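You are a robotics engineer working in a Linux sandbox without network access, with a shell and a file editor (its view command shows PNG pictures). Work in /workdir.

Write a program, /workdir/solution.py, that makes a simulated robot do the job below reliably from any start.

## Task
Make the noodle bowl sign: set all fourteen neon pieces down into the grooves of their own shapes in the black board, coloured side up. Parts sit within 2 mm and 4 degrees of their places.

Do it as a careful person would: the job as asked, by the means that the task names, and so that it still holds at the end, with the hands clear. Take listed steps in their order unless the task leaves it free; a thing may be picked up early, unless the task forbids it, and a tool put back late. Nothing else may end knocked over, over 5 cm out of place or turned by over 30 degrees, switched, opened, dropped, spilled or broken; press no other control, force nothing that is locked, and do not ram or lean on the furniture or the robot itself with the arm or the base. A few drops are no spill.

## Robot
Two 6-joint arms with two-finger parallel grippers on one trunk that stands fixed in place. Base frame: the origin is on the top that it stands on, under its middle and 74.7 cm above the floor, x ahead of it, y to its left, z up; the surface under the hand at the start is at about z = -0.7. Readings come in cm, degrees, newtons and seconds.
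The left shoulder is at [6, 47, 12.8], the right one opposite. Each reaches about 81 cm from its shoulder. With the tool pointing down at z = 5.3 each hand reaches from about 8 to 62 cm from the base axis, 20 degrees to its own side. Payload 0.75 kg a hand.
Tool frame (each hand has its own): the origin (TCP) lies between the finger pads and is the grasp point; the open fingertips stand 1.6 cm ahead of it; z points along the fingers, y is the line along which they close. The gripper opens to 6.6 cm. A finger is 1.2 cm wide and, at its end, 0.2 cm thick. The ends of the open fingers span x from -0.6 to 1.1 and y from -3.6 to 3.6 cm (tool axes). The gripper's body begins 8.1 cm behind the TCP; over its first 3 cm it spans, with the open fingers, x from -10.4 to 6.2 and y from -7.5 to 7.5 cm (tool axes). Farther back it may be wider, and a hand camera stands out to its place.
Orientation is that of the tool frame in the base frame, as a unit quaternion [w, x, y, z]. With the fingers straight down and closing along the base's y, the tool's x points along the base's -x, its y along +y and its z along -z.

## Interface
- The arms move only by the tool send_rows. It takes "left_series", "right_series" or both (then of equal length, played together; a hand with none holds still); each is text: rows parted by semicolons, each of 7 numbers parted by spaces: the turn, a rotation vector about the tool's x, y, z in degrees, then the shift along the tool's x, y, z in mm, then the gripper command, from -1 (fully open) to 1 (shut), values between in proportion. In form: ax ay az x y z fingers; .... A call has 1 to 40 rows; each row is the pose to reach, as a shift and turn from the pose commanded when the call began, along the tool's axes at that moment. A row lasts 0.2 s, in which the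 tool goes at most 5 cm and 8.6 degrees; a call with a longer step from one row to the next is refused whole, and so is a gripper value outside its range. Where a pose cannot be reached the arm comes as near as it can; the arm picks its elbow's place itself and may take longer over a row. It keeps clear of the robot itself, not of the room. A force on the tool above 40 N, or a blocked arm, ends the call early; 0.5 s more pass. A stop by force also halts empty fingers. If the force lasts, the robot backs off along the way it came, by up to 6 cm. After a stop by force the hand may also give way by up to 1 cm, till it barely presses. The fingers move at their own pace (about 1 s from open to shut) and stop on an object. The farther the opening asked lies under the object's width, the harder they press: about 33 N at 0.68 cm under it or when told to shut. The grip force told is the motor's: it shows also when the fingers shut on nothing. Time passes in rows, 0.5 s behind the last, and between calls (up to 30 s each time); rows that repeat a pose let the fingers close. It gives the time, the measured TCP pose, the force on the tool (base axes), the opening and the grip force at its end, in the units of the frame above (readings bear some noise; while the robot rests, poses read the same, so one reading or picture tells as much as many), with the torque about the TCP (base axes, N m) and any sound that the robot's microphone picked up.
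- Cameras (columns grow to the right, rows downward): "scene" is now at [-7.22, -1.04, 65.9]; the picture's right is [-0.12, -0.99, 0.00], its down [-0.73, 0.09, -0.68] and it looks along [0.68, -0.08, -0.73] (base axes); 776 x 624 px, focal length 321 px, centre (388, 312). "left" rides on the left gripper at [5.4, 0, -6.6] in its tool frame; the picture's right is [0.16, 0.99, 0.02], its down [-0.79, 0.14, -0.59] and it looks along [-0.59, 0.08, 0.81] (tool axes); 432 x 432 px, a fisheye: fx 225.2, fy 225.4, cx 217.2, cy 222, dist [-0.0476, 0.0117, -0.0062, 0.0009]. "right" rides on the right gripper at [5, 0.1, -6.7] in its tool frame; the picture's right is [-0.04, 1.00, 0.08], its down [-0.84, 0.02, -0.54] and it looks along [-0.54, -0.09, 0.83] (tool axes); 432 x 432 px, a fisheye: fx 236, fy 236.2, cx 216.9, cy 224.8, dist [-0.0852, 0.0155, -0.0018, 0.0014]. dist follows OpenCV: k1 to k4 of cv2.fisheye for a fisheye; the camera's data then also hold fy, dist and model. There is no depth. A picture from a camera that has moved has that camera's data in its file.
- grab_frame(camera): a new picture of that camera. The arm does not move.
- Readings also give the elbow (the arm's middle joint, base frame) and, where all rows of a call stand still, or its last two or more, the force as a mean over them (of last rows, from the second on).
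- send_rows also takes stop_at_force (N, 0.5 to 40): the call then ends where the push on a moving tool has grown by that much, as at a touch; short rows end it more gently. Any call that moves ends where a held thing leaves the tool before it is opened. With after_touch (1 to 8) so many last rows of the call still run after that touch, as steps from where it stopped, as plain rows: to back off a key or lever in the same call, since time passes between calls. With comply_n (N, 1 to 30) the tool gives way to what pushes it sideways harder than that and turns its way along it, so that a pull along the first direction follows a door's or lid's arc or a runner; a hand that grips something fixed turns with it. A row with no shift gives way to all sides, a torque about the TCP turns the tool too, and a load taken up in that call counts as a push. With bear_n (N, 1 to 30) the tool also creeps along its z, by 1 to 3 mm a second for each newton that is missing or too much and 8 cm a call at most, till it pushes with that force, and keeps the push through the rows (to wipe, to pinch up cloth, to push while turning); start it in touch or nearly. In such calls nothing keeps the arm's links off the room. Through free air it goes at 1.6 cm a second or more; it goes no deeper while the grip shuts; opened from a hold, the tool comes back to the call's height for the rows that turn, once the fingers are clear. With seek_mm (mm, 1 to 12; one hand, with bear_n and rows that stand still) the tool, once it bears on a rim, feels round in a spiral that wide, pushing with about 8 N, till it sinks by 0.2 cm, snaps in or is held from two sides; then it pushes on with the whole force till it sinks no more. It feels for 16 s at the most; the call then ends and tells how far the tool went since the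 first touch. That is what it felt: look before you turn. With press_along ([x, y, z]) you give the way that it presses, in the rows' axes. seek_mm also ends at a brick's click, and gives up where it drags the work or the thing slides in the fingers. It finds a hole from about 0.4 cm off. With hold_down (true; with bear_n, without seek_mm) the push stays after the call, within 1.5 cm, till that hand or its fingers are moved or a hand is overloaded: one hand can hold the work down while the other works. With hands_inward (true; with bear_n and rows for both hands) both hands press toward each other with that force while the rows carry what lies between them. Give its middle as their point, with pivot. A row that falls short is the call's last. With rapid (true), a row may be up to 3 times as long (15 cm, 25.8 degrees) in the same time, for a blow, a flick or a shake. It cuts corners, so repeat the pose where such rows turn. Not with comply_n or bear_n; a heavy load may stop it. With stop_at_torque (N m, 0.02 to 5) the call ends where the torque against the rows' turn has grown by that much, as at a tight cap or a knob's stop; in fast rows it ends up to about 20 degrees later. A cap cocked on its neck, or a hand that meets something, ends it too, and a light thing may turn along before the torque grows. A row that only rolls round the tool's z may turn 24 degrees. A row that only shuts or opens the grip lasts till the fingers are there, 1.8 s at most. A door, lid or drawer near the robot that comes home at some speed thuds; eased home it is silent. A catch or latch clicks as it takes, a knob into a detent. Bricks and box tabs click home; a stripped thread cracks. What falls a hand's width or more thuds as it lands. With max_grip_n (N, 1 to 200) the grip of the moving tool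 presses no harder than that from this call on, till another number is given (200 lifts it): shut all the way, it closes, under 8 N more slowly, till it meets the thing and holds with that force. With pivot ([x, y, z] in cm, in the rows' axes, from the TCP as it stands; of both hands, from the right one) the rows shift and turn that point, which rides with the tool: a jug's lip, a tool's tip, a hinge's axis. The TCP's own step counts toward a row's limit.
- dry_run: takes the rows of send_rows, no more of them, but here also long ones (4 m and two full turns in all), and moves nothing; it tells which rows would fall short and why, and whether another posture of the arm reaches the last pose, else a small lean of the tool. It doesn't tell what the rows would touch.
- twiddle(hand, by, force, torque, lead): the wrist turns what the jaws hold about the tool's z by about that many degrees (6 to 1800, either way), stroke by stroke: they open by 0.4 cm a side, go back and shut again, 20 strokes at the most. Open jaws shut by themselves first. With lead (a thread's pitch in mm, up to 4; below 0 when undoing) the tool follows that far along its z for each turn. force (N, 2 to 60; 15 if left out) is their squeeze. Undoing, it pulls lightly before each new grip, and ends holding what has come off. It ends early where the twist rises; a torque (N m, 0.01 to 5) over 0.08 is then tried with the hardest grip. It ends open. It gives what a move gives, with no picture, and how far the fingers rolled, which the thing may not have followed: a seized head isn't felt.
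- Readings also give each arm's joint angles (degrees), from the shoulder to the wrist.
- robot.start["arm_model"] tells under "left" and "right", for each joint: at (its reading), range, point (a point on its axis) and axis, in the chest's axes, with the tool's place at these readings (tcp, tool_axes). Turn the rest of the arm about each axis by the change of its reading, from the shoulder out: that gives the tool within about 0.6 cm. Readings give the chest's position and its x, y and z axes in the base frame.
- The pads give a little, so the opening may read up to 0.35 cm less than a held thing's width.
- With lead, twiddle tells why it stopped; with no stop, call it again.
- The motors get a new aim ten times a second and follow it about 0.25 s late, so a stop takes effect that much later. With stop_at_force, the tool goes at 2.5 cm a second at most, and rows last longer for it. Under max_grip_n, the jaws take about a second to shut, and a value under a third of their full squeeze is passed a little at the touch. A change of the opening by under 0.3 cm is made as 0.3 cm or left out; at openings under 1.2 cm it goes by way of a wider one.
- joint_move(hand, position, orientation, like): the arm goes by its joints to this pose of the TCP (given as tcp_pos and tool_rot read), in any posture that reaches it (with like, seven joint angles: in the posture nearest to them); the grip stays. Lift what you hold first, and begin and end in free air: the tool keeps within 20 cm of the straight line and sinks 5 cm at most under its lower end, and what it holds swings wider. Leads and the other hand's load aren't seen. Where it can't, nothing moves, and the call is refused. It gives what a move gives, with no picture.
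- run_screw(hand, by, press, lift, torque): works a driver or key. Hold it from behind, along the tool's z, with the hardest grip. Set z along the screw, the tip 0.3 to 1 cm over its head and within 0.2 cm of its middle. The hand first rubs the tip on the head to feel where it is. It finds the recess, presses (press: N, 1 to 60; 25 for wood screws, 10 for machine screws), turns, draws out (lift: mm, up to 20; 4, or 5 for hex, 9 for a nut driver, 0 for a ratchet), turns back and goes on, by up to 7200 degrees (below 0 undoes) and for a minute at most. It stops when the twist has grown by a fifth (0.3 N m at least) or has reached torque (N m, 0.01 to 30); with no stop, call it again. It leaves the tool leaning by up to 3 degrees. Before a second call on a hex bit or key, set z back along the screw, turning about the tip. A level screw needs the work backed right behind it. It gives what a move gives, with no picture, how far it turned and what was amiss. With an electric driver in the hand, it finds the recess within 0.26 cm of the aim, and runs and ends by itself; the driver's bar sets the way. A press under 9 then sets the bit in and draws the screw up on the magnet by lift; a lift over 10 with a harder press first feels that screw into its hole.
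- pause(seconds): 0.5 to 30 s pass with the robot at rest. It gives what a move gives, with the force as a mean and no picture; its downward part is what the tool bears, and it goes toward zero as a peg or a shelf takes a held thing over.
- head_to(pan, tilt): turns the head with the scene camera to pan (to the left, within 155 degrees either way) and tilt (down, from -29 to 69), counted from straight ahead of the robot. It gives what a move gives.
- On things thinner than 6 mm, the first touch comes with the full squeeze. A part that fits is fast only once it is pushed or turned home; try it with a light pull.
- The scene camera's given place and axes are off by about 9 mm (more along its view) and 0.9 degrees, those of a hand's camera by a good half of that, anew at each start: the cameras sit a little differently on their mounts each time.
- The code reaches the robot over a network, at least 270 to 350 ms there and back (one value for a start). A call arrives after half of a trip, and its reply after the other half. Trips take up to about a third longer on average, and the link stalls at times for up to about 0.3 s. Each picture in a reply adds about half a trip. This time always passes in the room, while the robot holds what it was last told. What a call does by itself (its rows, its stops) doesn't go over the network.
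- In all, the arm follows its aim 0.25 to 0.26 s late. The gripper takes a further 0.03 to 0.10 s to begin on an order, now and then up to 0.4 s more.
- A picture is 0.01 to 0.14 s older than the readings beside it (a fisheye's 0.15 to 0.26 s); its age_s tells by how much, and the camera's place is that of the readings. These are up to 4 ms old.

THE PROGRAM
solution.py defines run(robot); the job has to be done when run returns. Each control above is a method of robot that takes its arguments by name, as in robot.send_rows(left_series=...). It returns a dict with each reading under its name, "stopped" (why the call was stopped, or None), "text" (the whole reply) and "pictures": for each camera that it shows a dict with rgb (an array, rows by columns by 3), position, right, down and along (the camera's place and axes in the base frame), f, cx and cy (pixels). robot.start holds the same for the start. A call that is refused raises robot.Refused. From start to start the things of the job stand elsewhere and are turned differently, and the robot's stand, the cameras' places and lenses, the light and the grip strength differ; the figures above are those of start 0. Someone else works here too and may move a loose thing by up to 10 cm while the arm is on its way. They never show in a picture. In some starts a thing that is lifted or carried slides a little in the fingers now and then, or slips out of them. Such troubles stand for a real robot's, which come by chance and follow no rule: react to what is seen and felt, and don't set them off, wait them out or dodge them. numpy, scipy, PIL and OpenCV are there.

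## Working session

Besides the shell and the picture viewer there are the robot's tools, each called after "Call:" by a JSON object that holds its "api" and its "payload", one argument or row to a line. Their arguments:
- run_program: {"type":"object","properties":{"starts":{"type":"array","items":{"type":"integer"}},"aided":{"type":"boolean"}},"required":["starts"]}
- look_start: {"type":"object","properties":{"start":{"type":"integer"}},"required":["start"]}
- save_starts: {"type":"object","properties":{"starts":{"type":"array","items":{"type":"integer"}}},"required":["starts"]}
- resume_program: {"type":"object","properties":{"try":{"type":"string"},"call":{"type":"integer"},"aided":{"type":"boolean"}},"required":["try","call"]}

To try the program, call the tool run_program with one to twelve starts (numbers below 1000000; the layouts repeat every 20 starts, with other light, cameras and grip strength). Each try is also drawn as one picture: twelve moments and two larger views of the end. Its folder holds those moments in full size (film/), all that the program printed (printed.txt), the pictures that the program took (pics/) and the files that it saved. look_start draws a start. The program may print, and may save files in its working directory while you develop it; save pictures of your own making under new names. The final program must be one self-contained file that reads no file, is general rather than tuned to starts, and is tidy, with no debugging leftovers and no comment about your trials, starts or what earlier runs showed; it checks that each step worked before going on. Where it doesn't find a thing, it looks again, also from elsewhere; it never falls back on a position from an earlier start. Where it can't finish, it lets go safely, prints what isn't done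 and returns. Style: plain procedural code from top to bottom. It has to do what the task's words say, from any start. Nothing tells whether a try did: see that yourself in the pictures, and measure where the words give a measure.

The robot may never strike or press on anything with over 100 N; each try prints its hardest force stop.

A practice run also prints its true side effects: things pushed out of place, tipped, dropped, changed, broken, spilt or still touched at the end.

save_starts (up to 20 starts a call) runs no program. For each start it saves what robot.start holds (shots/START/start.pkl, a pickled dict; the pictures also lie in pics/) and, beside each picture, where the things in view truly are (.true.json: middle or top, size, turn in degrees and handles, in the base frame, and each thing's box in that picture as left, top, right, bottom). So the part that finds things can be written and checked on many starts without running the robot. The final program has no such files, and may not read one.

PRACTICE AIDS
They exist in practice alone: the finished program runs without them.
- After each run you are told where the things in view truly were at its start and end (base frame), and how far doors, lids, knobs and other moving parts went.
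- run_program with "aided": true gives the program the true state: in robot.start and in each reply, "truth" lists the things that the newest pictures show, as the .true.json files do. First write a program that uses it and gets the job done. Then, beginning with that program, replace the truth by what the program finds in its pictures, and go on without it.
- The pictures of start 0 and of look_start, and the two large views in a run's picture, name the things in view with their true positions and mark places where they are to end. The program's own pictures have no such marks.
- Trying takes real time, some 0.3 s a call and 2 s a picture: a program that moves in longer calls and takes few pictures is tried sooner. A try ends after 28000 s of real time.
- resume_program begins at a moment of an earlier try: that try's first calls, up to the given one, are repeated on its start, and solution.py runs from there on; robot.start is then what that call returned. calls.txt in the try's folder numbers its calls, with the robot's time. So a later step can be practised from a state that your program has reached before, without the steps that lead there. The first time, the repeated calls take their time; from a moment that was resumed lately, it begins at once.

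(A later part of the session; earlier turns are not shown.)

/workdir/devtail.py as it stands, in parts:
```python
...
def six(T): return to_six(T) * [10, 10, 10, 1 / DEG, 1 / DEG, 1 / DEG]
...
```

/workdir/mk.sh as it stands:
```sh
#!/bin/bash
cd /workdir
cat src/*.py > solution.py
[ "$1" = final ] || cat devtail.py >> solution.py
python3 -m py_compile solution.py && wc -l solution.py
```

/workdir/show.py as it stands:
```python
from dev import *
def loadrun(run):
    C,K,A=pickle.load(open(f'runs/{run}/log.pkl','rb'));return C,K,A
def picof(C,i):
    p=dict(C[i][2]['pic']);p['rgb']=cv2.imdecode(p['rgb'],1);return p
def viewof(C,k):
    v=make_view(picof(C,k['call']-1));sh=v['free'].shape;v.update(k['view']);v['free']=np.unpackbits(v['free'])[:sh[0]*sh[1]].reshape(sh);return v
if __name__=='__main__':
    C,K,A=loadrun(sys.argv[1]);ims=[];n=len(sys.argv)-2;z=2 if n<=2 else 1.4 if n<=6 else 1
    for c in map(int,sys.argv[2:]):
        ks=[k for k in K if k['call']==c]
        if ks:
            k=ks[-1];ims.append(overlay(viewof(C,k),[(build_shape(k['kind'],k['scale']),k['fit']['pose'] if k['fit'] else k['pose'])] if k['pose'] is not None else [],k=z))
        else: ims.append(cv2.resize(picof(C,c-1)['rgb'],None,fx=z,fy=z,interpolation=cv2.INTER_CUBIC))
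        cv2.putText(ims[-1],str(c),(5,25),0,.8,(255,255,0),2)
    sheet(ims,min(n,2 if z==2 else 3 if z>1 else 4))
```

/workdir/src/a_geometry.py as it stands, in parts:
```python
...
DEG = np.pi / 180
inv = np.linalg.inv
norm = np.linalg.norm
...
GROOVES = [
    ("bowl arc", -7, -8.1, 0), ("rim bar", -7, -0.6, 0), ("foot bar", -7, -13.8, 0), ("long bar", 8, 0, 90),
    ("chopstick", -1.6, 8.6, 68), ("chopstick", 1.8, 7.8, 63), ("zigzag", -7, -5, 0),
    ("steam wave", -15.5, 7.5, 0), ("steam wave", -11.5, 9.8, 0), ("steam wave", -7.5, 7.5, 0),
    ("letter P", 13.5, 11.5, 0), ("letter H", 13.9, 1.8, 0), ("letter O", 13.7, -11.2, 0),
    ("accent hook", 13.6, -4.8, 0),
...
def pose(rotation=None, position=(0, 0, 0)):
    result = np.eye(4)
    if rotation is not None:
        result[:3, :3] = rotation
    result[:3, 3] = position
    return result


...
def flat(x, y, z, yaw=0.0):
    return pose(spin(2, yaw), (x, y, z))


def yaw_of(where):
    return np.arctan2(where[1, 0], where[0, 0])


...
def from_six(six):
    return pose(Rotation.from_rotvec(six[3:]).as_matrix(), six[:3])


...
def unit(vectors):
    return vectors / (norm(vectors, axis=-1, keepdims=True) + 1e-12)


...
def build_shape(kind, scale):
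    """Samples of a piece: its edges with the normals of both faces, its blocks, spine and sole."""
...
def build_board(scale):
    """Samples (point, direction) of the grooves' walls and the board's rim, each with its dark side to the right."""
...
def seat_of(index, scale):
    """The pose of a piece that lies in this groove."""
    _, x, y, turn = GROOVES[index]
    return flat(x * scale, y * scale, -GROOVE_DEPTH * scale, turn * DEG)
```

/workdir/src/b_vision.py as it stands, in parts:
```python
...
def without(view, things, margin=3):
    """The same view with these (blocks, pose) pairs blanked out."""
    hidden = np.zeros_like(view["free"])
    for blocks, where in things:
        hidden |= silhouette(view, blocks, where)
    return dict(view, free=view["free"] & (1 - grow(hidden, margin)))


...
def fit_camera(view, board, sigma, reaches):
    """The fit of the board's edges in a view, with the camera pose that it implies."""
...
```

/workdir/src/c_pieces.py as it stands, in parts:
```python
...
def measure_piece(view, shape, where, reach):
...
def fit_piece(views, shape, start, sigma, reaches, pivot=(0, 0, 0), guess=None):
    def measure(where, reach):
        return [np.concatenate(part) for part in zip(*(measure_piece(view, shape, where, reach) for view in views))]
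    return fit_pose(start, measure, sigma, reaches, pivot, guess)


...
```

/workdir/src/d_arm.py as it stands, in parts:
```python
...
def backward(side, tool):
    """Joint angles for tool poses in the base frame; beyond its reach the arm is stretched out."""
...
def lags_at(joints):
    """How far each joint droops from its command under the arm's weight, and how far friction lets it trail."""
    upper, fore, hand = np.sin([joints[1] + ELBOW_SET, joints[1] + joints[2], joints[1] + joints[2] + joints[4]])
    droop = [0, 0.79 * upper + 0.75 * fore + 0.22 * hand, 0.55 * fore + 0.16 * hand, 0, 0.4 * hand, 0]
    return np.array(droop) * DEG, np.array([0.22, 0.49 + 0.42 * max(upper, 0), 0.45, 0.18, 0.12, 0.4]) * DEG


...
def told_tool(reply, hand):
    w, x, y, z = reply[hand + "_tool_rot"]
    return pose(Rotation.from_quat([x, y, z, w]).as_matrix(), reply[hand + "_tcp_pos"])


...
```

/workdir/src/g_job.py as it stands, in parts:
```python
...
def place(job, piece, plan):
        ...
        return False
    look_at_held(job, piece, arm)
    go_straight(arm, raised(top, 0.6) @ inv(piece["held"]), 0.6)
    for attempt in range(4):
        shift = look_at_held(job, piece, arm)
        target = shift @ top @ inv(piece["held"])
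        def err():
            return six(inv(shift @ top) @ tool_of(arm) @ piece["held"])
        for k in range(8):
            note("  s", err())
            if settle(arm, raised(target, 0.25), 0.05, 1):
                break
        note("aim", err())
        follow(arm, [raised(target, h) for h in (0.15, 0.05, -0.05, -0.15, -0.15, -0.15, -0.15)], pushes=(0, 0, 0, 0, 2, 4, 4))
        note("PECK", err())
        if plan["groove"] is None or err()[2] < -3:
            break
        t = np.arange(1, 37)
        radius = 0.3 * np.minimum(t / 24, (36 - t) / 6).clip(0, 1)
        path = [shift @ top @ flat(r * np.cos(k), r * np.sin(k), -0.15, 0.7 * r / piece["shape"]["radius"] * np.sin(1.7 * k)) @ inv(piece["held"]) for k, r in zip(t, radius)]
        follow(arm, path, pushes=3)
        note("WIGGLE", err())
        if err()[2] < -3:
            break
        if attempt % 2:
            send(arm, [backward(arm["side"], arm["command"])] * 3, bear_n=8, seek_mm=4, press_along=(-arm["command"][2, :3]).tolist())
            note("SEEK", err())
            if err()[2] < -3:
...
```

```bash
cd /workdir && cat > an_j.py <<'EOF'
from show import *
def track(run):
    C,K,A=loadrun(run);cmd={};out=[];q={}
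    for i,(n,kw,d) in enumerate(C):
        if n=='joint_move':
            w,x,y,z=kw['orientation'];cmd[kw['hand']]=pose(Rotation.from_quat([x,y,z,w]).as_matrix(),kw['position'])
        for h,s in(('left',-1),('right',1)):
            if n=='send_rows' and h+'_series' in kw and cmd.get(h) is not None:
                R=np.array([r.split() for r in kw[h+'_series'].split(';')],float)
                Ts=np.array([cmd[h]]+[cmd[h]@from_six(np.r_[r[3:6]/10,r[:3]*DEG]) for r in R]);cmd[h]=Ts[-1]
                out.append((i+1,h,backward(s,Ts),q[h],backward(s,told_tool(d,h)),d))
                if d['stopped'] or 'bear_n' in kw: cmd[h]=None
            if h+'_tcp_pos' in d: q[h]=backward(s,told_tool(d,h))
    return out
if __name__=='__main__':
  a,b=int(sys.argv[2]),int(sys.argv[3])
  for i,h,c,q0,q1,d in track(sys.argv[1]):
    if a<=i<=b:
        dr,fr=lags_at(q1)
        print(i,len(c)-1,' | '.join('%5.2f>%5.2f'%((c[-1,j]+dr[j]-q0[j])/DEG,(c[-1,j]+dr[j]-q1[j])/DEG) for j in range(6)))
  print(fr/DEG,q1/DEG)
EOF
python3 an_j.py 006_start1 77 86; python3 an_j.py 006_start1 111 120;python3 an_j.py 006_start0 61 69; python3 show.py 006_start1 66 78 94 112 101 108
```

```text
77 4  0.06> 0.09 |  1.50> 0.84 |  3.21> 0.74 |  0.42>-0.05 | -4.07>-0.46 | -0.99>-0.11
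79 2 -0.48>-0.37 | -1.01>-0.46 |  3.12> 0.32 |  1.30> 0.40 | -3.06>-0.08 |  0.42> 0.27
80 2 -0.52>-0.19 |  0.89> 0.76 | -1.09>-0.44 | -0.28>-0.03 |  0.74> 0.17 | -0.05> 0.10
81 2  0.31> 0.32 |  0.83> 0.72 | -0.51>-0.17 |  0.26>-0.08 |  0.22>-0.10 |  0.10> 0.18
82 2  0.44> 0.35 | -0.69>-0.61 |  0.62> 0.46 | -0.37>-0.17 | -0.35>-0.11 |  0.18> 0.05
83 2  0.39> 0.19 |  0.74> 0.69 |  0.53> 0.10 | -0.02> 0.14 | -0.01> 0.29 |  0.05> 0.05
84 2 -0.32>-0.24 |  0.01> 0.06 | -0.70>-0.55 |  0.29> 0.14 |  0.38>-0.22 |  0.05> 0.04
85 2 -0.29>-0.13 |  0.74> 0.70 | -0.69>-0.46 | -0.00>-0.05 | -0.40> 0.10 |  0.04> 0.21
86 2  0.27> 0.22 |  0.72> 0.83 |  0.40> 0.16 | -0.20>-0.03 |  0.29> 0.23 |  0.53> 0.33
[0.22 0.84 0.45 0.18 0.12 0.4 ] [ 42.44  16.96 106.05   5.43  56.15 -91.12]
111 4 -0.65>-0.33 |  2.67> 0.62 |  1.75> 0.53 |  1.05> 0.24 | -3.33>-0.21 | -1.23>-0.40
113 2 -0.93>-0.28 |  0.79> 0.38 |  1.86> 0.54 |  1.32> 0.11 | -2.02>-0.01 | -1.39>-0.35
114 2  0.34> 0.16 | -0.84>-0.79 | -0.82>-0.28 | -0.55> 0.23 |  0.80> 0.02 |  0.61>-0.06
115 2 -0.19>-0.22 | -0.99>-0.60 |  0.44> 0.34 |  0.52> 0.30 | -0.17>-0.04 | -0.70>-0.61
116 2 -0.26>-0.22 |  0.69> 0.66 | -0.02> 0.04 |  0.42> 0.05 |  0.15>-0.04 | -0.84>-0.10
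117 2 -0.01>-0.00 |  0.75> 0.58 |  0.40> 0.32 | -0.36>-0.01 | -0.24>-0.08 |  0.77> 0.35
118 2 -0.00>-0.06 | -0.60>-0.64 | -0.40>-0.41 |  0.28>-0.09 |  0.01> 0.17 |  0.03> 0.07
119 2 -0.24>-0.16 | -0.72>-0.59 | -0.44>-0.32 | -0.38>-0.24 |  0.27> 0.06 |  0.07> 0.16
120 2  0.20> 0.19 |  0.58> 0.55 |  0.44> 0.39 | -0.32> 0.04 | -0.04>-0.07 |  0.16> 0.07
[0.22 0.69 0.45 0.18 0.12 0.4 ] [ 42.44  16.96 106.05   5.43  56.15 -91.12]
61 3 -1.06>-0.26 |  3.03> 1.32 |  2.07>-0.24 |  2.89> 0.42 | -3.84> 0.30 | -4.19>-0.46
62 2 -0.33>-0.25 |  1.81> 1.52 | -0.96>-0.87 |  0.65> 0.03 |  0.49> 0.92 | -0.14> 0.02
63 2 -0.01> 0.02 |  1.78> 0.94 | -1.29>-0.56 | -0.48>-0.19 |  1.54> 0.32 |  0.02> 0.05
65 1 -0.28>-0.21 | -1.30>-0.56 |  2.44> 0.01 |  0.78> 0.12 | -2.33> 0.21 | -0.71>-0.15
66 4 -0.07>-0.05 |  1.41> 1.50 |  1.42>-0.74 |  0.41> 0.25 | -1.71> 0.72 | -0.63>-0.34
67 2 -0.00>-0.01 |  2.13> 1.63 | -1.46>-1.20 |  0.11> 0.20 |  0.91> 0.98 | -0.02>-0.12
68 2 -0.01>-0.00 |  1.78> 1.03 | -1.87>-0.78 |  0.34> 0.22 |  1.60> 0.40 | -0.12>-0.08
69 2 -0.00> 0.01 | -1.18>-1.10 |  0.61> 0.63 |  0.08> 0.08 | -0.42>-0.51 | -0.08>-0.08
[0.22 0.89 0.45 0.18 0.12 0.4 ] [ 28.5   20.21 112.01  33.57  66.92  49.85]Traceback (most recent call last):
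  File "/workdir/show.py", line 14, in <module>
    else: ims.append(cv2.resize(picof(C,c-1)['rgb'],None,fx=z,fy=z,interpolation=cv2.INTER_CUBIC))
                                ~~~~~^^^^^^^
  File "/workdir/show.py", line 5, in picof
    p=dict(C[i][2]['pic']);p['rgb']=cv2.imdecode(p['rgb'],1);return p
           ~~~~~~~^^^^^^^
KeyError: 'pic'
```

View /workdir/v/m.png

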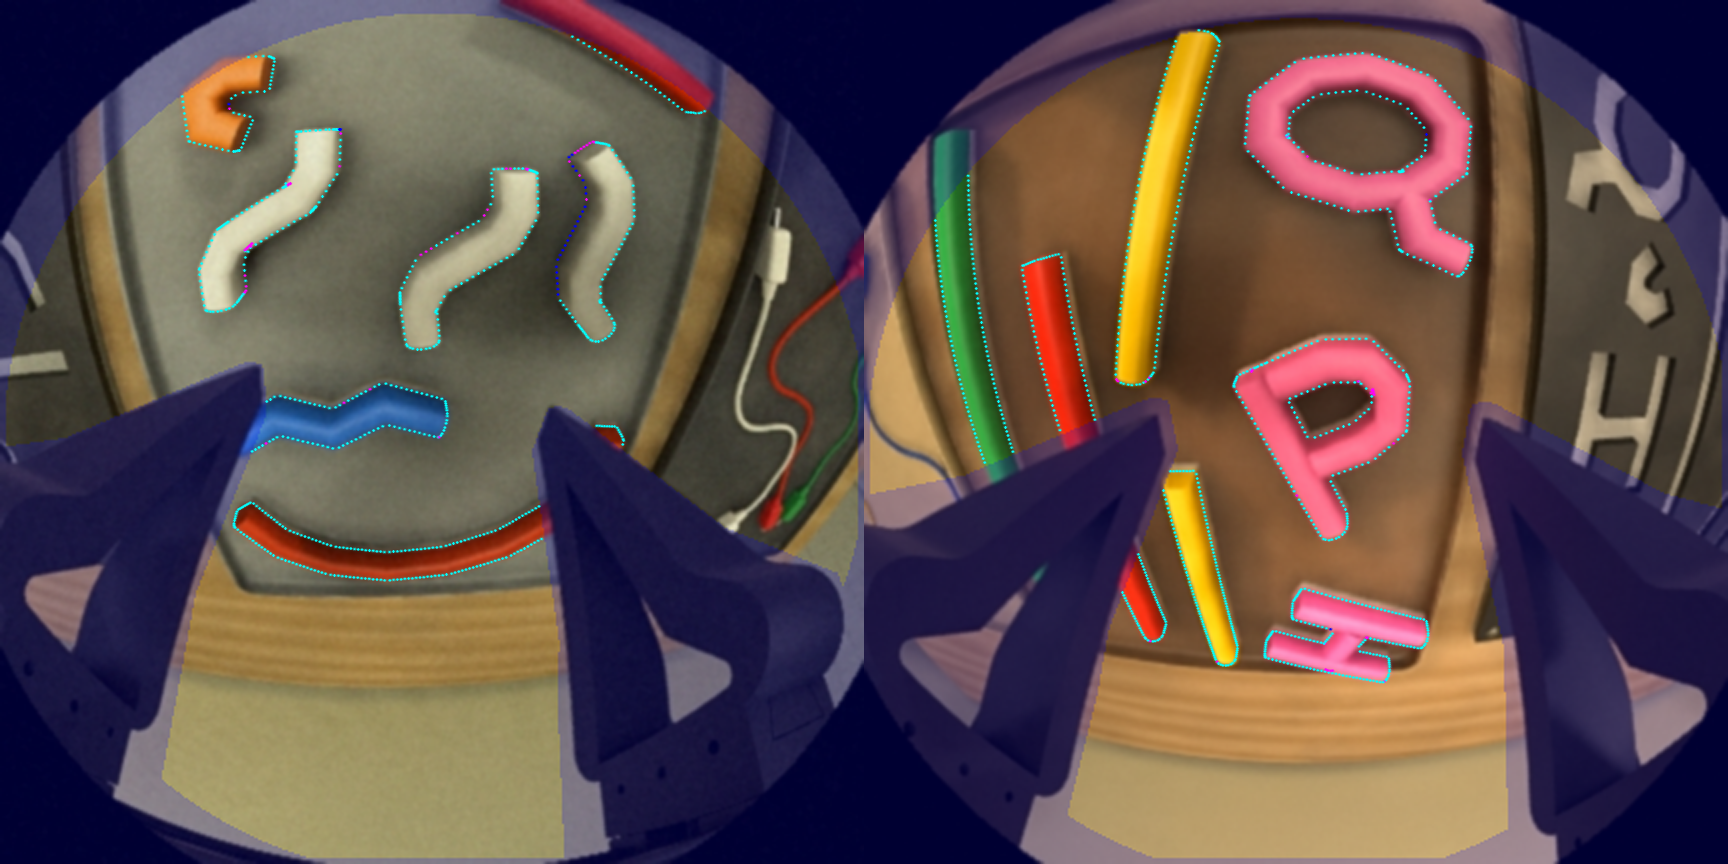

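```bash
cd /workdir && sed -i 's|0.7 \* r / piece\["shape"\]\["radius"\]|0.7 * r / max(8, piece["shape"]["radius"])|; s/for k in range(8):/for k in range(4):/' src/g_job.py && ./mk.sh && python3 - <<'EOF'
s=open('show.py').read()
s=s.replace("        ks=[k","        while 'pic' not in C[c-1][2]: c-=1\n        ks=[k")
open('show.py','w').write(s)
EOF
python3 show.py 006_start1 60 66 78 94 101 112
```

```text
1246 solution.py
```

View /workdir/v/m.png

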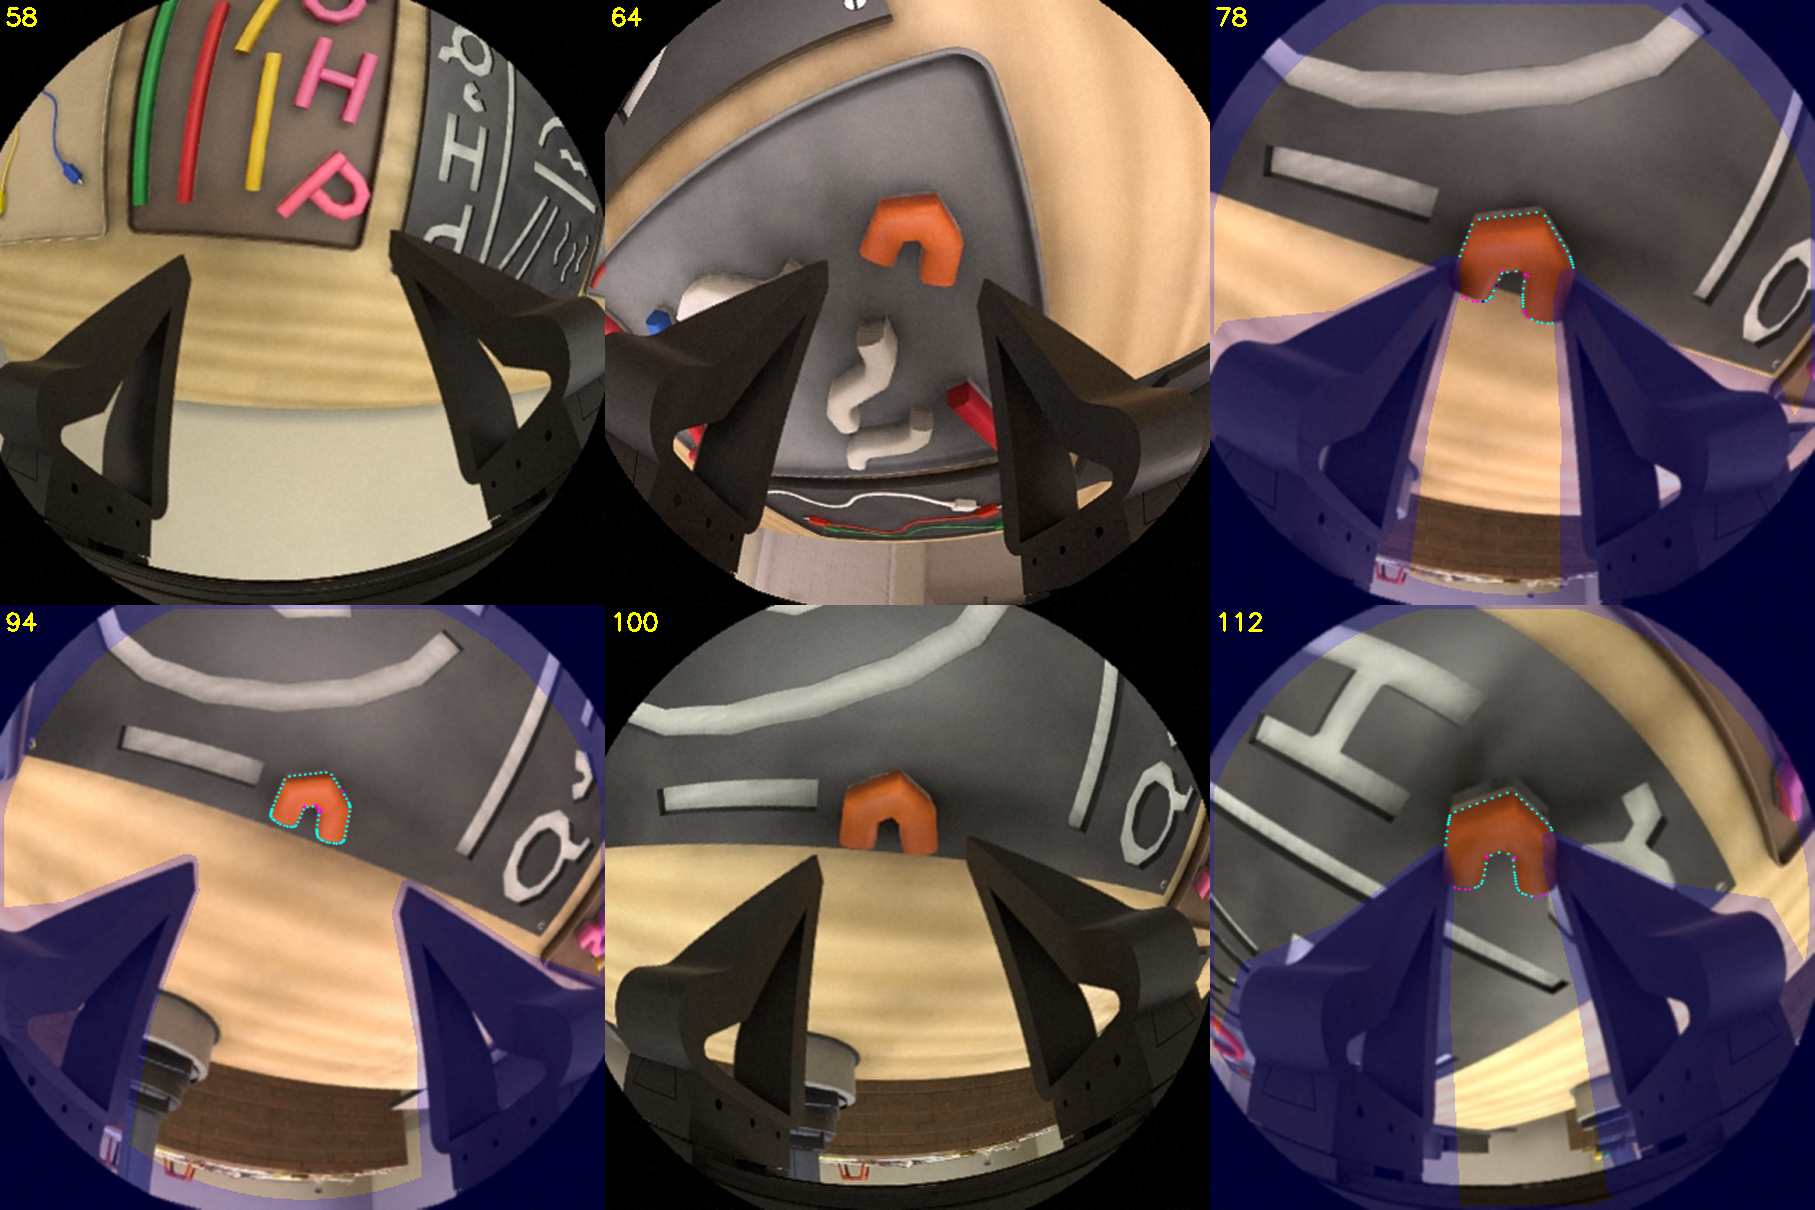

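Call:
{"api": "run_program", "payload": {
  "starts": [0,1],
  "aided": true
}}

```text
start 0: the program ran to its end; ended at 936 s after 454 calls; force stops 0; side effects: none; picture: runs/007_start0/film.png
truly, at the start (base frame, cm): grooved sign board middle [35.8, -7.4, -0.1], turned -91.0 degrees; neon bowl arc middle [45.9, 28.2, 0.7], turned 107.0 degrees; neon rim bar middle [38.1, -45.7, 0.7], turned -3.0 degrees; neon foot bar middle [22.7, 32.4, 0.7], turned 72.0 degrees; neon zigzag middle [38.9, 23.4, 0.7], turned -82.0 degrees; neon steam wave middle [30.7, 32.9, 0.7], turned -75.0 degrees; neon steam wave middle [31.7, 28.2, 0.7], turned -111.0 degrees; neon steam wave middle [30.4, 21.4, 0.7], turned 59.0 degrees; neon chopstick bar middle [44.2, -42.0, 0.7], turned 176.0 degrees; neon chopstick bar middle [27.0, -40.2, 0.7], turned 161.0 degrees; neon long bar middle [34.2, -50.8, 0.7], turned 173.0 degrees; neon letter p middle [36.4, -34.6, 0.7], turned 109.0 degrees; neon letter h middle [49.4, -35.4, 0.7], turned -29.0 degrees; neon letter o middle [26.2, -33.4, 0.7], turned -11.0 degrees; neon accent hook middle [26.0, 20.3, 0.7], turned -141.0 degrees; grey parts tray middle [37.0, 26.5, 0.0], turned -88.0 degrees
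truly, at the end (base frame, cm): grooved sign board middle [35.8, -7.5, -0.1], turned -91.0 degrees; neon bowl arc middle [28.4, 0.0, 0.9], turned -92.0 degrees; neon rim bar middle [35.3, -0.3, 0.9], turned -91.0 degrees; neon foot bar middle [21.8, 0.1, 0.9], turned -92.0 degrees; neon zigzag middle [30.8, -0.1, 0.9], turned -91.0 degrees; neon steam wave middle [43.7, 0.1, 0.9], turned -92.0 degrees; neon steam wave middle [46.2, 4.2, 0.9], turned 89.0 degrees; neon steam wave middle [43.9, 8.4, 0.9], turned 89.0 degrees; neon chopstick bar middle [43.8, -9.5, 0.9], turned 152.0 degrees; neon chopstick bar middle [44.6, -6.0, 0.9], turned -23.0 degrees; neon long bar middle [35.6, -15.8, 0.9], turned 179.0 degrees; neon letter p middle [46.6, -22.3, 0.9], turned -91.0 degrees; neon letter h middle [37.3, -21.8, 0.9], turned -91.0 degrees; neon letter o middle [24.1, -22.2, 0.9], turned -91.0 degrees; neon accent hook middle [30.5, -21.3, 0.9], turned -90.0 degrees; green jumper plug middle [23.4, 58.7, 0.4], turned -56.0 degrees
calls 454 real 977

start 1: the program ran to its end; ended at 956 s after 493 calls; force stops 0; side effects: none; picture: runs/007_start1/film.png
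truly, at the start (base frame, cm): grooved sign board middle [39.8, -5.5, 0.5], turned -90.0 degrees; neon bowl arc middle [48.9, 27.8, 1.2], turned -92.0 degrees; neon rim bar middle [40.2, -45.1, 1.2], turned 177.0 degrees; neon foot bar middle [24.1, 33.9, 1.2], turned -72.0 degrees; neon zigzag middle [40.3, 26.1, 1.2], turned 91.0 degrees; neon steam wave middle [30.4, 34.0, 1.2], turned 126.0 degrees; neon steam wave middle [29.8, 28.3, 1.2], turned -31.0 degrees; neon steam wave middle [33.4, 22.1, 1.2], turned 91.0 degrees; neon chopstick bar middle [42.7, -39.5, 1.2], turned 178.0 degrees; neon chopstick bar middle [29.9, -40.3, 1.2], turned -15.0 degrees; neon long bar middle [36.7, -50.0, 1.2], turned 179.0 degrees; neon letter p middle [49.5, -33.0, 1.2], turned 52.0 degrees; neon letter h middle [38.0, -33.8, 1.2], turned -100.0 degrees; neon letter o middle [28.0, -34.0, 1.2], turned 85.0 degrees; neon accent hook middle [25.0, 22.0, 1.2], turned -159.0 degrees; grey parts tray middle [37.2, 27.9, 0.6], turned -88.0 degrees
truly, at the end (base frame, cm): grooved sign board middle [39.8, -5.5, 0.5], turned -90.0 degrees; neon bowl arc middle [32.2, 1.7, 1.5], turned -90.0 degrees; neon rim bar middle [39.2, 1.6, 1.5], turned 90.0 degrees; neon foot bar middle [25.6, 1.7, 1.5], turned -90.0 degrees; neon zigzag middle [34.7, 1.6, 1.5], turned -90.0 degrees; neon steam wave middle [47.5, 2.2, 1.5], turned 90.0 degrees; neon steam wave middle [49.9, 6.3, 1.5], turned 90.0 degrees; neon steam wave middle [47.5, 10.4, 1.5], turned 90.0 degrees; neon chopstick bar middle [48.6, -3.9, 1.5], turned -22.0 degrees; neon chopstick bar middle [47.8, -7.4, 1.5], turned 153.0 degrees; neon long bar middle [39.8, -13.8, 1.5], turned -180.0 degrees; neon letter p middle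 [50.9, -20.1, 1.5], turned -90.0 degrees; neon letter h middle [41.7, -19.9, 1.5], turned 90.0 degrees; neon letter o middle [28.5, -20.4, 1.5], turned -90.0 degrees; neon accent hook middle [34.8, -19.4, 1.5], turned -90.0 degrees; blue jumper plug middle [27.0, -58.6, 0.9], turned -147.0 degrees
calls 493 real 1037
```

```bash
cd /workdir && for s in 0 1; do grep -E '=====|aim|PECK|WIGGLE|SEEK|PRESS|SEEN|AFTER|FAIL|STOP|REFUS' runs/007_start$s/notes.txt | sed -E 's/ +/ /g; s/\[ /[/g' | awk '/=====/{printf "\n%s",$0;next}{$1="";printf "%s",$0}'; echo; done
```

```text
58 ===== accent hook right 13 3.6 tilt 35 aim [0.4 0.5 2.8 0.1 -0.2 0.1] PECK [0.5 0.3 -1.7 0.1 -0.2 0.1] WIGGLE [1.0 -0.4 -3.5 -0.2 -0.5 0.4] PRESS [1.0 -0.4 -4.4 0.3 -0.8 0.9] SEEN [0.8 -0.1 -4.5 -0.1 -0.5 1.0] AFTER [1.5 0.2 2.2 -0.3 -0.2 2.2]
90 ===== bowl arc left 0 2.0 tilt 0 aim [-0.2 -0.4 2.7 -0.0 -0.2 -0.0] PECK [-0.4 -0.3 -0.9 -0.0 0.2 0.0] WIGGLE [-0.9 -0.9 -4.0 0.0 0.3 -0.2] PRESS [-0.8 -0.8 -4.0 0.2 0.2 -0.4] SEEN [-1.0 -0.5 -4.0 0.3 -0.0 -0.7] AFTER [0.3 -0.8 2.6 -0.4 0.1 -0.4]
120 ===== zigzag left 6 1.0 tilt 0 aim [1.4 0.4 3.8 0.2 -0.3 -0.3] PECK [-0.0 0.1 0.4 0.1 0.0 -0.1] WIGGLE [-1.2 -0.2 -4.1 -0.1 0.4 -0.1] PRESS [-0.9 -0.3 -4.8 -0.1 0.3 -0.2] SEEN [-0.6 -0.3 -4.8 -0.6 0.2 -0.0] AFTER [0.3 -0.5 1.2 0.5 -0.5 0.2]
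146 ===== steam wave left 7 0.6 tilt 0 aim [-1.9 -0.6 5.2 -0.1 0.2 0.0] PECK [-0.4 -0.3 -0.4 -0.2 0.1 -0.2] WIGGLE [0.5 0.3 -4.3 0.2 -0.3 -0.1] PRESS [0.5 0.3 -4.5 0.2 -0.3 -0.1] SEEN [0.3 -0.3 -4.1 -0.9 1.6 0.5] AFTER [0.1 0.6 1.3 -1.4 0.8 0.0]
172 ===== steam wave left 8 0.7 tilt 0 aim [0.7 -0.6 1.2 -0.0 0.1 -0.2] PECK [-0.5 -1.3 -3.9 -0.2 0.1 -0.2] PRESS [-1.0 -0.5 -4.3 -0.0 0.3 -0.3] SEEN [-0.7 -0.2 -4.3 0.1 0.6 -0.3] AFTER [-0.3 -1.2 1.9 0.0 -1.7 -0.3]
197 ===== steam wave left 9 1.1 tilt 0 aim [0.5 -0.2 1.4 0.1 0.0 0.0] PECK [0.8 -0.2 0.3 0.0 -0.1 -0.0] WIGGLE [-0.9 -0.9 -4.8 -0.1 0.3 -0.1] PRESS [-0.5 -0.6 -4.5 0.3 0.2 -0.1] SEEN [0.0 -0.2 -4.5 0.6 -0.2 -0.7] AFTER [0.7 -0.2 1.7 -0.6 -1.5 -1.1]
223 ===== foot bar left 2 0.6 tilt 0 aim [0.8 0.7 2.8 0.2 -0.2 0.2] PECK [1.4 0.2 -0.4 -0.1 -0.2 0.2] WIGGLE [0.0 -0.4 -3.3 0.1 0.1 -0.4] PRESS [0.1 -0.2 -3.4 0.1 0.1 -0.4] SEEN [-0.0 0.2 -3.3 0.0 0.3 -0.3] AFTER [1.5 -0.5 1.8 -0.1 1.0 -0.4]
250 ===== long bar right 3 0.6 tilt 0 aim [-1.7 -0.7 1.5 -0.0 0.1 0.1] PECK [-1.8 -0.5 -1.2 -0.3 0.2 0.0] WIGGLE [-1.3 -0.5 -4.5 -0.3 0.2 -0.0] PRESS [-1.4 -0.7 -4.5 -0.3 0.2 -0.1] SEEN [-1.7 -0.7 -4.5 -0.2 0.4 -0.0] AFTER [0.3 -1.9 0.6 -0.2 0.6 -0.0]
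279 ===== rim bar right 1 0.5 tilt 0 aim [-0.2 -0.1 3.4 -0.1 -0.1 0.0] PECK [-0.6 0.2 0.7 0.1 0.1 0.0] WIGGLE [0.3 -0.7 -4.4 -0.2 -0.4 0.2] PRESS [0.3 -0.7 -4.7 -0.5 -0.5 0.1] SEEN [0.6 -1.2 -4.4 -0.5 0.4 -0.1] AFTER [2.0 -0.9 0.5 -0.5 0.3 0.1]
305 ===== letter H right 11 0.5 tilt 0 aim [-0.0 -0.7 3.3 0.0 -0.1 -0.1] PECK [-0.0 -0.2 -0.3 0.0 0.1 -0.1] WIGGLE [0.4 -0.0 -2.9 -0.2 -0.2 -0.1] aim [-0.0 0.4 2.3 0.1 -0.1 -0.1] PECK [0.5 -0.4 -1.2 -0.1 -0.3 -0.2] WIGGLE [0.1 -0.4 -3.3 -0.1 -0.1 -0.0] PRESS [-0.3 -0.5 -4.3 -0.2 0.0 -0.2] SEEN [-0.2 -0.5 -4.5 0.7 0.1 0.0] AFTER [0.5 -0.9 1.7 0.5 0.8 -0.2]
343 ===== letter O right 12 1.3 tilt 0 aim [-1.0 0.3 3.6 0.1 0.2 0.1] PECK [0.1 0.4 -0.6 0.1 0.0 -0.2] WIGGLE [0.7 -0.6 -3.0 -0.2 -0.4 0.2] PRESS [0.8 -0.4 -3.8 -0.2 -0.4 0.1] SEEN [0.3 -0.5 -3.9 0.1 -0.5 -0.0] AFTER [0.7 -0.4 2.8 1.9 -1.4 -0.0]
370 ===== letter P right 10 1.5 tilt 0 aim [0.5 -0.5 3.6 -0.0 0.0 -0.0] PECK [-0.1 0.5 -0.7 0.1 0.1 0.0] WIGGLE [0.2 -0.6 -4.5 -0.1 -0.1 0.0] PRESS [0.1 -0.3 -4.5 0.0 -0.0 0.0] SEEN [0.0 0.3 -3.8 1.3 -0.0 0.0] AFTER [0.8 -0.4 2.4 1.3 -0.2 0.0]
399 ===== chopstick right 5 0.6 tilt 0 aim [0.9 -0.4 1.3 -0.1 -0.2 0.1] PECK [0.2 -0.6 -0.4 0.1 0.1 -0.0] WIGGLE [-0.5 -0.6 -4.6 -0.3 0.2 -0.0] PRESS [-0.1 -0.7 -5.3 -0.2 0.3 -0.2] SEEN [-0.5 -0.9 -5.1 -0.4 0.5 -0.2] AFTER [-0.2 -1.1 0.7 -0.4 0.4 -0.0]
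426 ===== chopstick right 4 0.8 tilt 0 aim [-0.4 0.1 4.5 -0.2 0.2 -0.1] PECK [0.3 0.4 -1.0 0.1 -0.1 -0.1] WIGGLE [0.4 1.2 -3.7 0.3 -0.1 -0.2] PRESS [1.1 1.0 -4.3 0.3 -0.3 -0.3] SEEN [0.6 1.2 -4.6 0.5 0.9 -0.1] AFTER [0.5 0.4 0.2 -1.3 -0.1 0.2]

58 ===== accent hook left None 1.0 tilt 0 aim [0.9 -1.1 2.3 -0.2 0.1 0.0] PECK [1.1 0.7 0.3 0.4 -0.1 0.0] PRESS [1.2 1.1 0.2 0.5 0.1 -0.1] SEEN [0.9 1.4 0.7 0.7 0.2 -0.3] AFTER [1.1 -0.3 0.7 0.1 0.2 2.0]
84 ===== accent hook right 13 0.5 tilt 0 aim [-0.2 -0.2 2.8 -0.1 0.1 -0.1] PECK [-0.1 1.4 0.0 0.3 0.2 0.1] WIGGLE [0.9 -0.5 -3.1 -0.1 -0.2 -0.1] PRESS [1.0 -0.4 -3.8 0.2 -0.4 0.3] SEEN [0.8 -0.1 -3.4 0.5 -0.1 0.5] AFTER [0.5 -0.1 1.7 0.4 0.4 0.0]
114 ===== bowl arc left 0 2.0 tilt 0 aim [-1.1 -0.4 2.3 -0.0 0.0 0.1] PECK [0.4 0.4 0.0 -0.0 -0.1 0.1] WIGGLE [-1.0 -0.5 -5.0 -0.2 0.4 0.1] PRESS [-1.0 -0.4 -5.0 -0.3 0.3 0.1] SEEN [-0.7 -0.1 -4.5 0.4 -0.2 -0.2] AFTER [0.2 -0.5 2.1 -0.2 -0.2 -0.2]
142 ===== zigzag left 6 1.0 tilt 0 aim [0.2 0.3 2.5 0.1 -0.1 0.4] PECK [0.9 0.3 -0.0 0.1 -0.2 0.2] WIGGLE [-0.1 -0.3 -4.7 -0.1 0.0 -0.1] PRESS [0.0 -0.2 -4.6 -0.0 -0.1 -0.1] SEEN [0.4 -0.2 -4.4 0.9 -0.1 -0.1] AFTER [0.4 0.2 1.1 2.2 0.1 -0.2]
172 ===== steam wave left 7 0.6 tilt 0 aim [0.8 0.2 4.1 0.3 -0.1 -0.2] PECK [0.5 0.3 -2.9 0.2 0.1 -0.1] WIGGLE [-0.4 -0.7 -4.5 -0.2 0.3 -0.0] PRESS [-0.4 -0.7 -4.5 -0.2 0.3 -0.0] SEEN [-0.3 -0.9 -4.3 0.1 0.3 0.1] AFTER [0.2 -0.1 1.5 0.2 -0.0 0.1]
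201 ===== steam wave left 8 1.2 tilt 0 aim [0.8 0.5 3.0 -0.0 -0.1 -0.1] PECK [0.1 0.1 -2.8 -0.2 0.0 0.1] WIGGLE [0.1 0.3 -4.7 -0.0 0.0 -0.0] PRESS [0.0 0.0 -4.9 -0.1 0.2 -0.0] SEEN [0.1 0.5 -4.3 0.1 0.2 -0.7] AFTER [0.2 0.3 2.0 0.2 0.1 0.0]
230 ===== steam wave left 9 1.7 tilt -12 aim [1.0 0.1 1.9 0.2 -0.3 -0.3] PECK [1.5 0.0 -1.0 -0.0 -0.3 -0.0] WIGGLE [1.7 0.5 -5.0 0.2 -0.4 0.1] PRESS [1.6 0.5 -6.0 0.1 -0.5 0.1] SEEN [1.9 0.5 -6.5 0.5 -0.9 0.1] AFTER [0.2 -0.1 0.5 0.2 -0.4 -0.2]
256 ===== foot bar left 2 0.6 tilt 0 aim [0.9 0.6 3.2 0.2 -0.3 -0.1] PECK [0.4 0.4 0.1 0.2 -0.3 -0.1] WIGGLE [-0.3 -0.2 -3.8 -0.0 0.1 0.1] PRESS [-0.3 -0.2 -3.8 -0.0 0.1 0.1] SEEN [-0.6 -0.6 -3.7 -0.1 0.2 0.0] AFTER [-0.2 -0.8 0.6 0.1 0.8 -0.1]
283 ===== long bar right 3 0.6 tilt 0 aim [-0.1 -0.4 2.9 -0.1 0.1 -0.0] PECK [0.9 -0.5 -0.8 -0.1 -0.2 0.0] WIGGLE [-1.3 -0.4 -2.9 -0.2 0.1 0.0] aim [-1.1 0.8 2.9 0.1 0.3 0.1] PECK [0.4 0.0 -0.2 -0.0 -0.3 0.0] WIGGLE [0.3 -1.0 -4.9 -0.1 0.1 -0.1] PRESS [0.2 -0.8 -6.2 -0.0 -0.0 -0.1] SEEN [0.2 -0.7 -5.5 0.0 0.6 -0.1] AFTER [-0.7 -0.6 -0.4 -0.0 0.3 -0.1]
318 ===== rim bar right 1 0.9 tilt 12 aim [0.7 -0.2 0.7 -0.1 -0.3 -0.1] PECK [0.2 0.8 -0.7 0.3 -0.1 -0.0] WIGGLE [0.2 0.6 -1.7 0.1 -0.3 0.3] aim [-1.0 1.1 4.3 0.2 0.1 0.0] PECK [-0.9 0.0 0.4 0.2 0.2 0.1] WIGGLE [-1.3 -0.5 -3.4 0.3 -0.1 0.1] PRESS [-1.2 0.1 -4.3 0.8 -0.3 0.3] SEEN [-2.0 -0.3 -3.9 0.5 -0.7 0.2] AFTER [0.9 -0.4 0.2 0.5 -0.6 0.1]
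353 ===== letter H right 11 0.5 tilt 0 aim [-0.4 0.9 2.8 0.2 0.2 -0.1] PECK [0.7 0.7 -0.8 0.4 0.0 0.1] WIGGLE [0.7 -0.5 -4.1 -0.1 -0.1 0.1] PRESS [0.7 -0.3 -5.1 0.1 -0.2 0.2] SEEN [0.6 -0.2 -4.7 0.2 0.1 0.1] AFTER [0.4 -0.3 1.7 0.3 -0.4 0.1]
384 ===== letter O right 12 1.3 tilt 0 aim [-1.1 0.3 2.9 0.4 0.2 0.1] PECK [0.5 -0.3 -1.9 0.2 0.2 0.3] WIGGLE [0.9 -0.2 -3.2 -0.1 -0.2 0.1] PRESS [1.1 0.2 -4.6 -0.0 -0.3 0.2] SEEN [0.5 -0.2 -3.9 0.0 -0.0 0.4] AFTER [0.5 -0.5 2.2 1.1 -0.4 0.4]
411 ===== letter P right 10 1.5 tilt 0 aim [0.7 0.7 2.7 0.1 -0.1 0.2] PECK [0.7 0.3 0.3 0.2 -0.1 -0.0] WIGGLE [1.2 0.2 -4.2 -0.1 -0.2 0.1] PRESS [1.0 0.1 -5.3 -0.1 -0.2 0.1] SEEN [0.1 -0.0 -4.4 1.8 0.0 0.0] AFTER [0.7 -0.3 3.5 1.6 -0.5 0.0]
441 ===== chopstick right 5 1.0 tilt 12 aim [-0.4 1.2 1.8 0.1 0.0 -0.1] PECK [0.5 0.7 -2.4 -0.1 -0.0 -0.0] WIGGLE [1.4 0.7 -4.7 -0.1 -0.1 -0.1] PRESS [1.4 0.7 -5.1 -0.3 -0.1 0.0] SEEN [0.8 0.7 -4.7 -0.4 0.5 0.1] AFTER [1.2 0.9 1.1 -0.3 0.3 -0.0]
467 ===== chopstick right 4 1.8 tilt 24 aim [-0.2 0.3 5.9 0.0 0.1 -0.4] PECK [1.3 -0.2 -3.4 -0.2 -0.3 0.1] PRESS [1.5 -0.1 -5.2 -0.3 -0.6 0.2] SEEN [1.0 -0.5 -4.7 -0.4 0.9 -0.0] AFTER [1.6 0.5 0.9 -0.1 1.0 -0.2]
```

View /workdir/runs/007_start0/film.png

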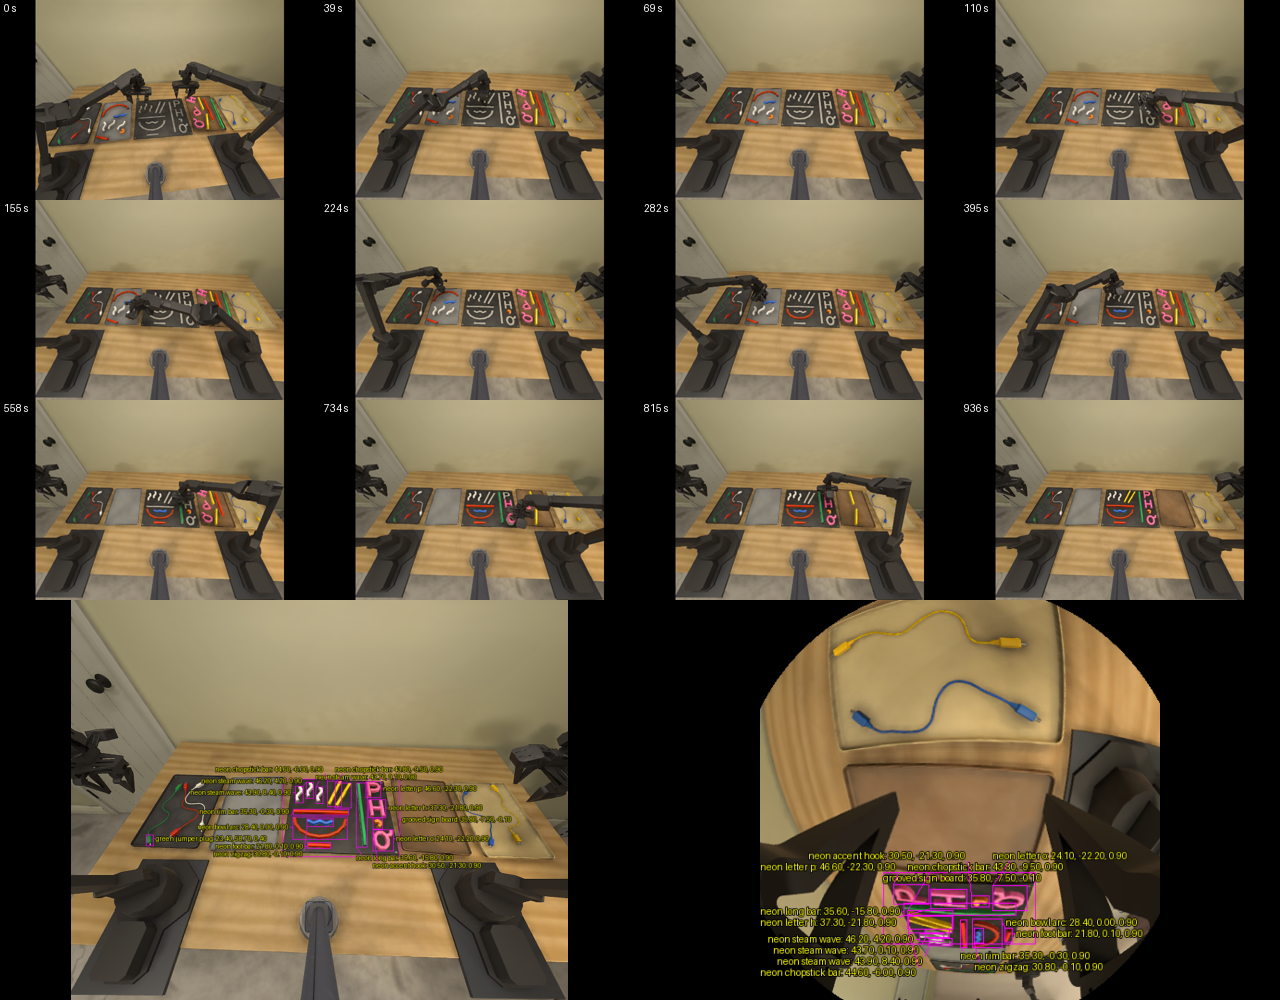

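```bash
cd /workdir && grep ' board ' runs/007_start0/notes.txt | awk 'NR%4==3' ; cat > an_prof.py <<'EOF'
from show import *
D=[]
for run in sys.argv[1:]:
    C,K,A=loadrun(run)
    tb=[(i,t['centre'],t['yaw']) for i,c in enumerate(C) for t in c[2].get('truth',[]) if 'board' in t['name']]
    print([tb[0]]+[b for a,b in zip(tb,tb[1:]) if a[1:]!=b[1:]] if tb else '')
    for k in K:
        if k['tag']!='after' or not k['fit'] or k['fit']['pose'][2,3]>-.15: continue
        v=viewof(C,k);sc=k['scale'];sh=build_shape(k['kind'],sc);T=k['fit']['pose']
        oth=[(build_shape(a,sc)['blocks'],b) for a,b in k['others']]
        f=fit_camera(without(v,oth+[(sh['blocks'],T)],8),build_board(sc),(.05,.1*DEG),(4,3,2,2));v['pose']=f['camera'];v=without(v,oth,2)
        g=fit_piece([v],sh,flat(*T[:2,3],-.6*sc,yaw_of(T)),(.5,.5,1e-3,1e-4,1e-4,.1),(6,5,4,4,4))
        seat=min((seat_of(i,sc) for i,G in enumerate(GROOVES) if G[0]==k['kind']),key=lambda s:norm(s[:2,3]-T[:2,3]))
        p,gain,o=measure_piece(v,sh,g['pose'],5);ok=np.isfinite(o)
        print(k['kind'],f['hits'],six(inv(seat)@g['pose'])[[0,1,5]],round(np.nanmedian(o),2),end=' | ')
        if sh['colour']!='white': D.append(np.c_[np.arcsin(unit(gain)[:,2])/DEG,o,norm(gain,axis=1)][ok])
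D=np.vstack(D);print()
for a in range(-70,90,10):
    m=(D[:,0]>=a)&(D[:,0]<a+10)
    if m.sum(): print(a,m.sum(),'px %.2f  mm %.2f'%(np.median(D[m,1]),10*np.median(D[m,1]/D[m,2])))
EOF
python3 an_prof.py 007_start0 007_start1; grep -E 'SEEN' runs/007_start1/notes.txt | cut -d' ' -f1 | tr '\n' ' '
```

```text
77 board 339 0.98 [-0.2  0.5 -0.8 -0.1 -0.0 -0.1]
107 board 327 0.97 [-0.9 -0.9 -0.8  0.0 -0.1 -0.0]
133 board 205 0.89 [ 1.6  0.9 -0.4  0.1  0.1 -0.1]
159 board 183 1.0 [ 1.0 -0.7  0.2  0.1  0.2 -0.1]
185 board 211 0.97 [-1.1 -0.3  0.5  0.1 -0.2 -0.1]
210 board 224 0.93 [-1.1  0.0 -0.0  0.0 -0.1 -0.1]
237 board 251 0.97 [-0.6 -0.8 -0.6 -0.1 -0.2  0.1]
266 board 195 0.95 [ 0.1 -0.4 -0.4  0.1 -0.2 -0.0]
292 board 14 0.67 [-0.7 -0.4 -0.3  0.0 -0.1  0.1]
324 board 200 0.96 [-0.3 -0.1 -0.4 -0.1 -0.1 -0.0]
355 board 46 0.82 [ 0.3  0.1 -0.1 -0.0  0.0  0.1]
384 board 211 1.0 [-0.3  0.8 -0.2  0.0 -0.1 -0.1]
411 board 92 0.97 [-0.1 -0.8 -0.0  0.0  0.0 -0.1]
438 board 37 0.88 [-0.3  0.4  0.2 -0.1 -0.0 -0.1]
[(0, [35.8, -7.4, -0.1], -91.0), (83, [35.8, -7.5, -0.1], -91.0)]
accent hook 599 [ 0.71 -0.2   2.28] 0.3 | bowl arc 839 [-0.5  -0.64 -0.62] 0.04 | zigzag 426 [-0.47  0.18  0.12] 0.03 | steam wave 315 [ -0.16   0.44 179.94] 0.2 | steam wave 414 [ 0.1  -0.29 -0.76] 0.07 | steam wave 585 [ 0.62  0.12 -1.11] 0.14 | foot bar 441 [ 0.72  0.05 -0.41] 0.11 | long bar 687 [ 0.23 -0.8  -0.02] 0.03 | rim bar 356 [ 1.04 -1.09  0.05] -0.05 | letter H 255 [ 0.54 -0.86 -0.32] 0.21 | letter O 26 [-0.29 -1.09 -0.01] 0.49 | letter P 225 [ 0.54 -0.37 -0.37] 0.38 | chopstick 136 [-0.17  0.24 -0.05] -0.02 | chopstick 49 [  -0.59   -0.25 -179.82] -0.15 | [(0, [39.8, -5.5, 0.5], -90.0)]
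accent hook 686 [ 0.15 -0.59 -0.02] 0.11 | bowl arc 551 [-0.25 -0.77 -0.08] 0.04 | zigzag 467 [ 0.32 -0.02 -0.23] -0.01 | steam wave 305 [ 0.49 -0.1   0.13] 0.2 | steam wave 411 [  0.36  -0.42 179.64] 0.13 | steam wave 435 [ 0.55  0.28 -0.27] 0.15 | foot bar 426 [ 0.19 -0.64 -0.06] 0.05 | long bar 666 [-0.59 -0.64 -0.08] -0.05 | rim bar 386 [ 0.8  -0.53  0.14] -0.0 | letter H 380 [-0.04 -0.13  0.18] 0.17 | letter O 26 [ 0.01 -0.91  0.18] 0.32 | letter P 228 [ 0.64 -0.83 -0.37] 0.41 | chopstick 162 [  -0.8    -0.59 -179.98] 0.04 | chopstick 74 [ -0.84  -0.17 179.82] 0.05 | 
-30 57 px -0.13  mm -0.12
-20 103 px -0.18  mm -0.17
-10 549 px -0.08  mm -0.07
0 2293 px 0.04  mm 0.04
10 449 px 0.32  mm 0.27
20 254 px 0.24  mm 0.20
30 46 px 0.08  mm 0.09
79 109 137 167 196 225 251 278 313 348 379 406 436 462 487 
```

```bash
cd /workdir && python3 show.py 007_start1 130 190 305 372 400 430
```

```text
(no output)
```

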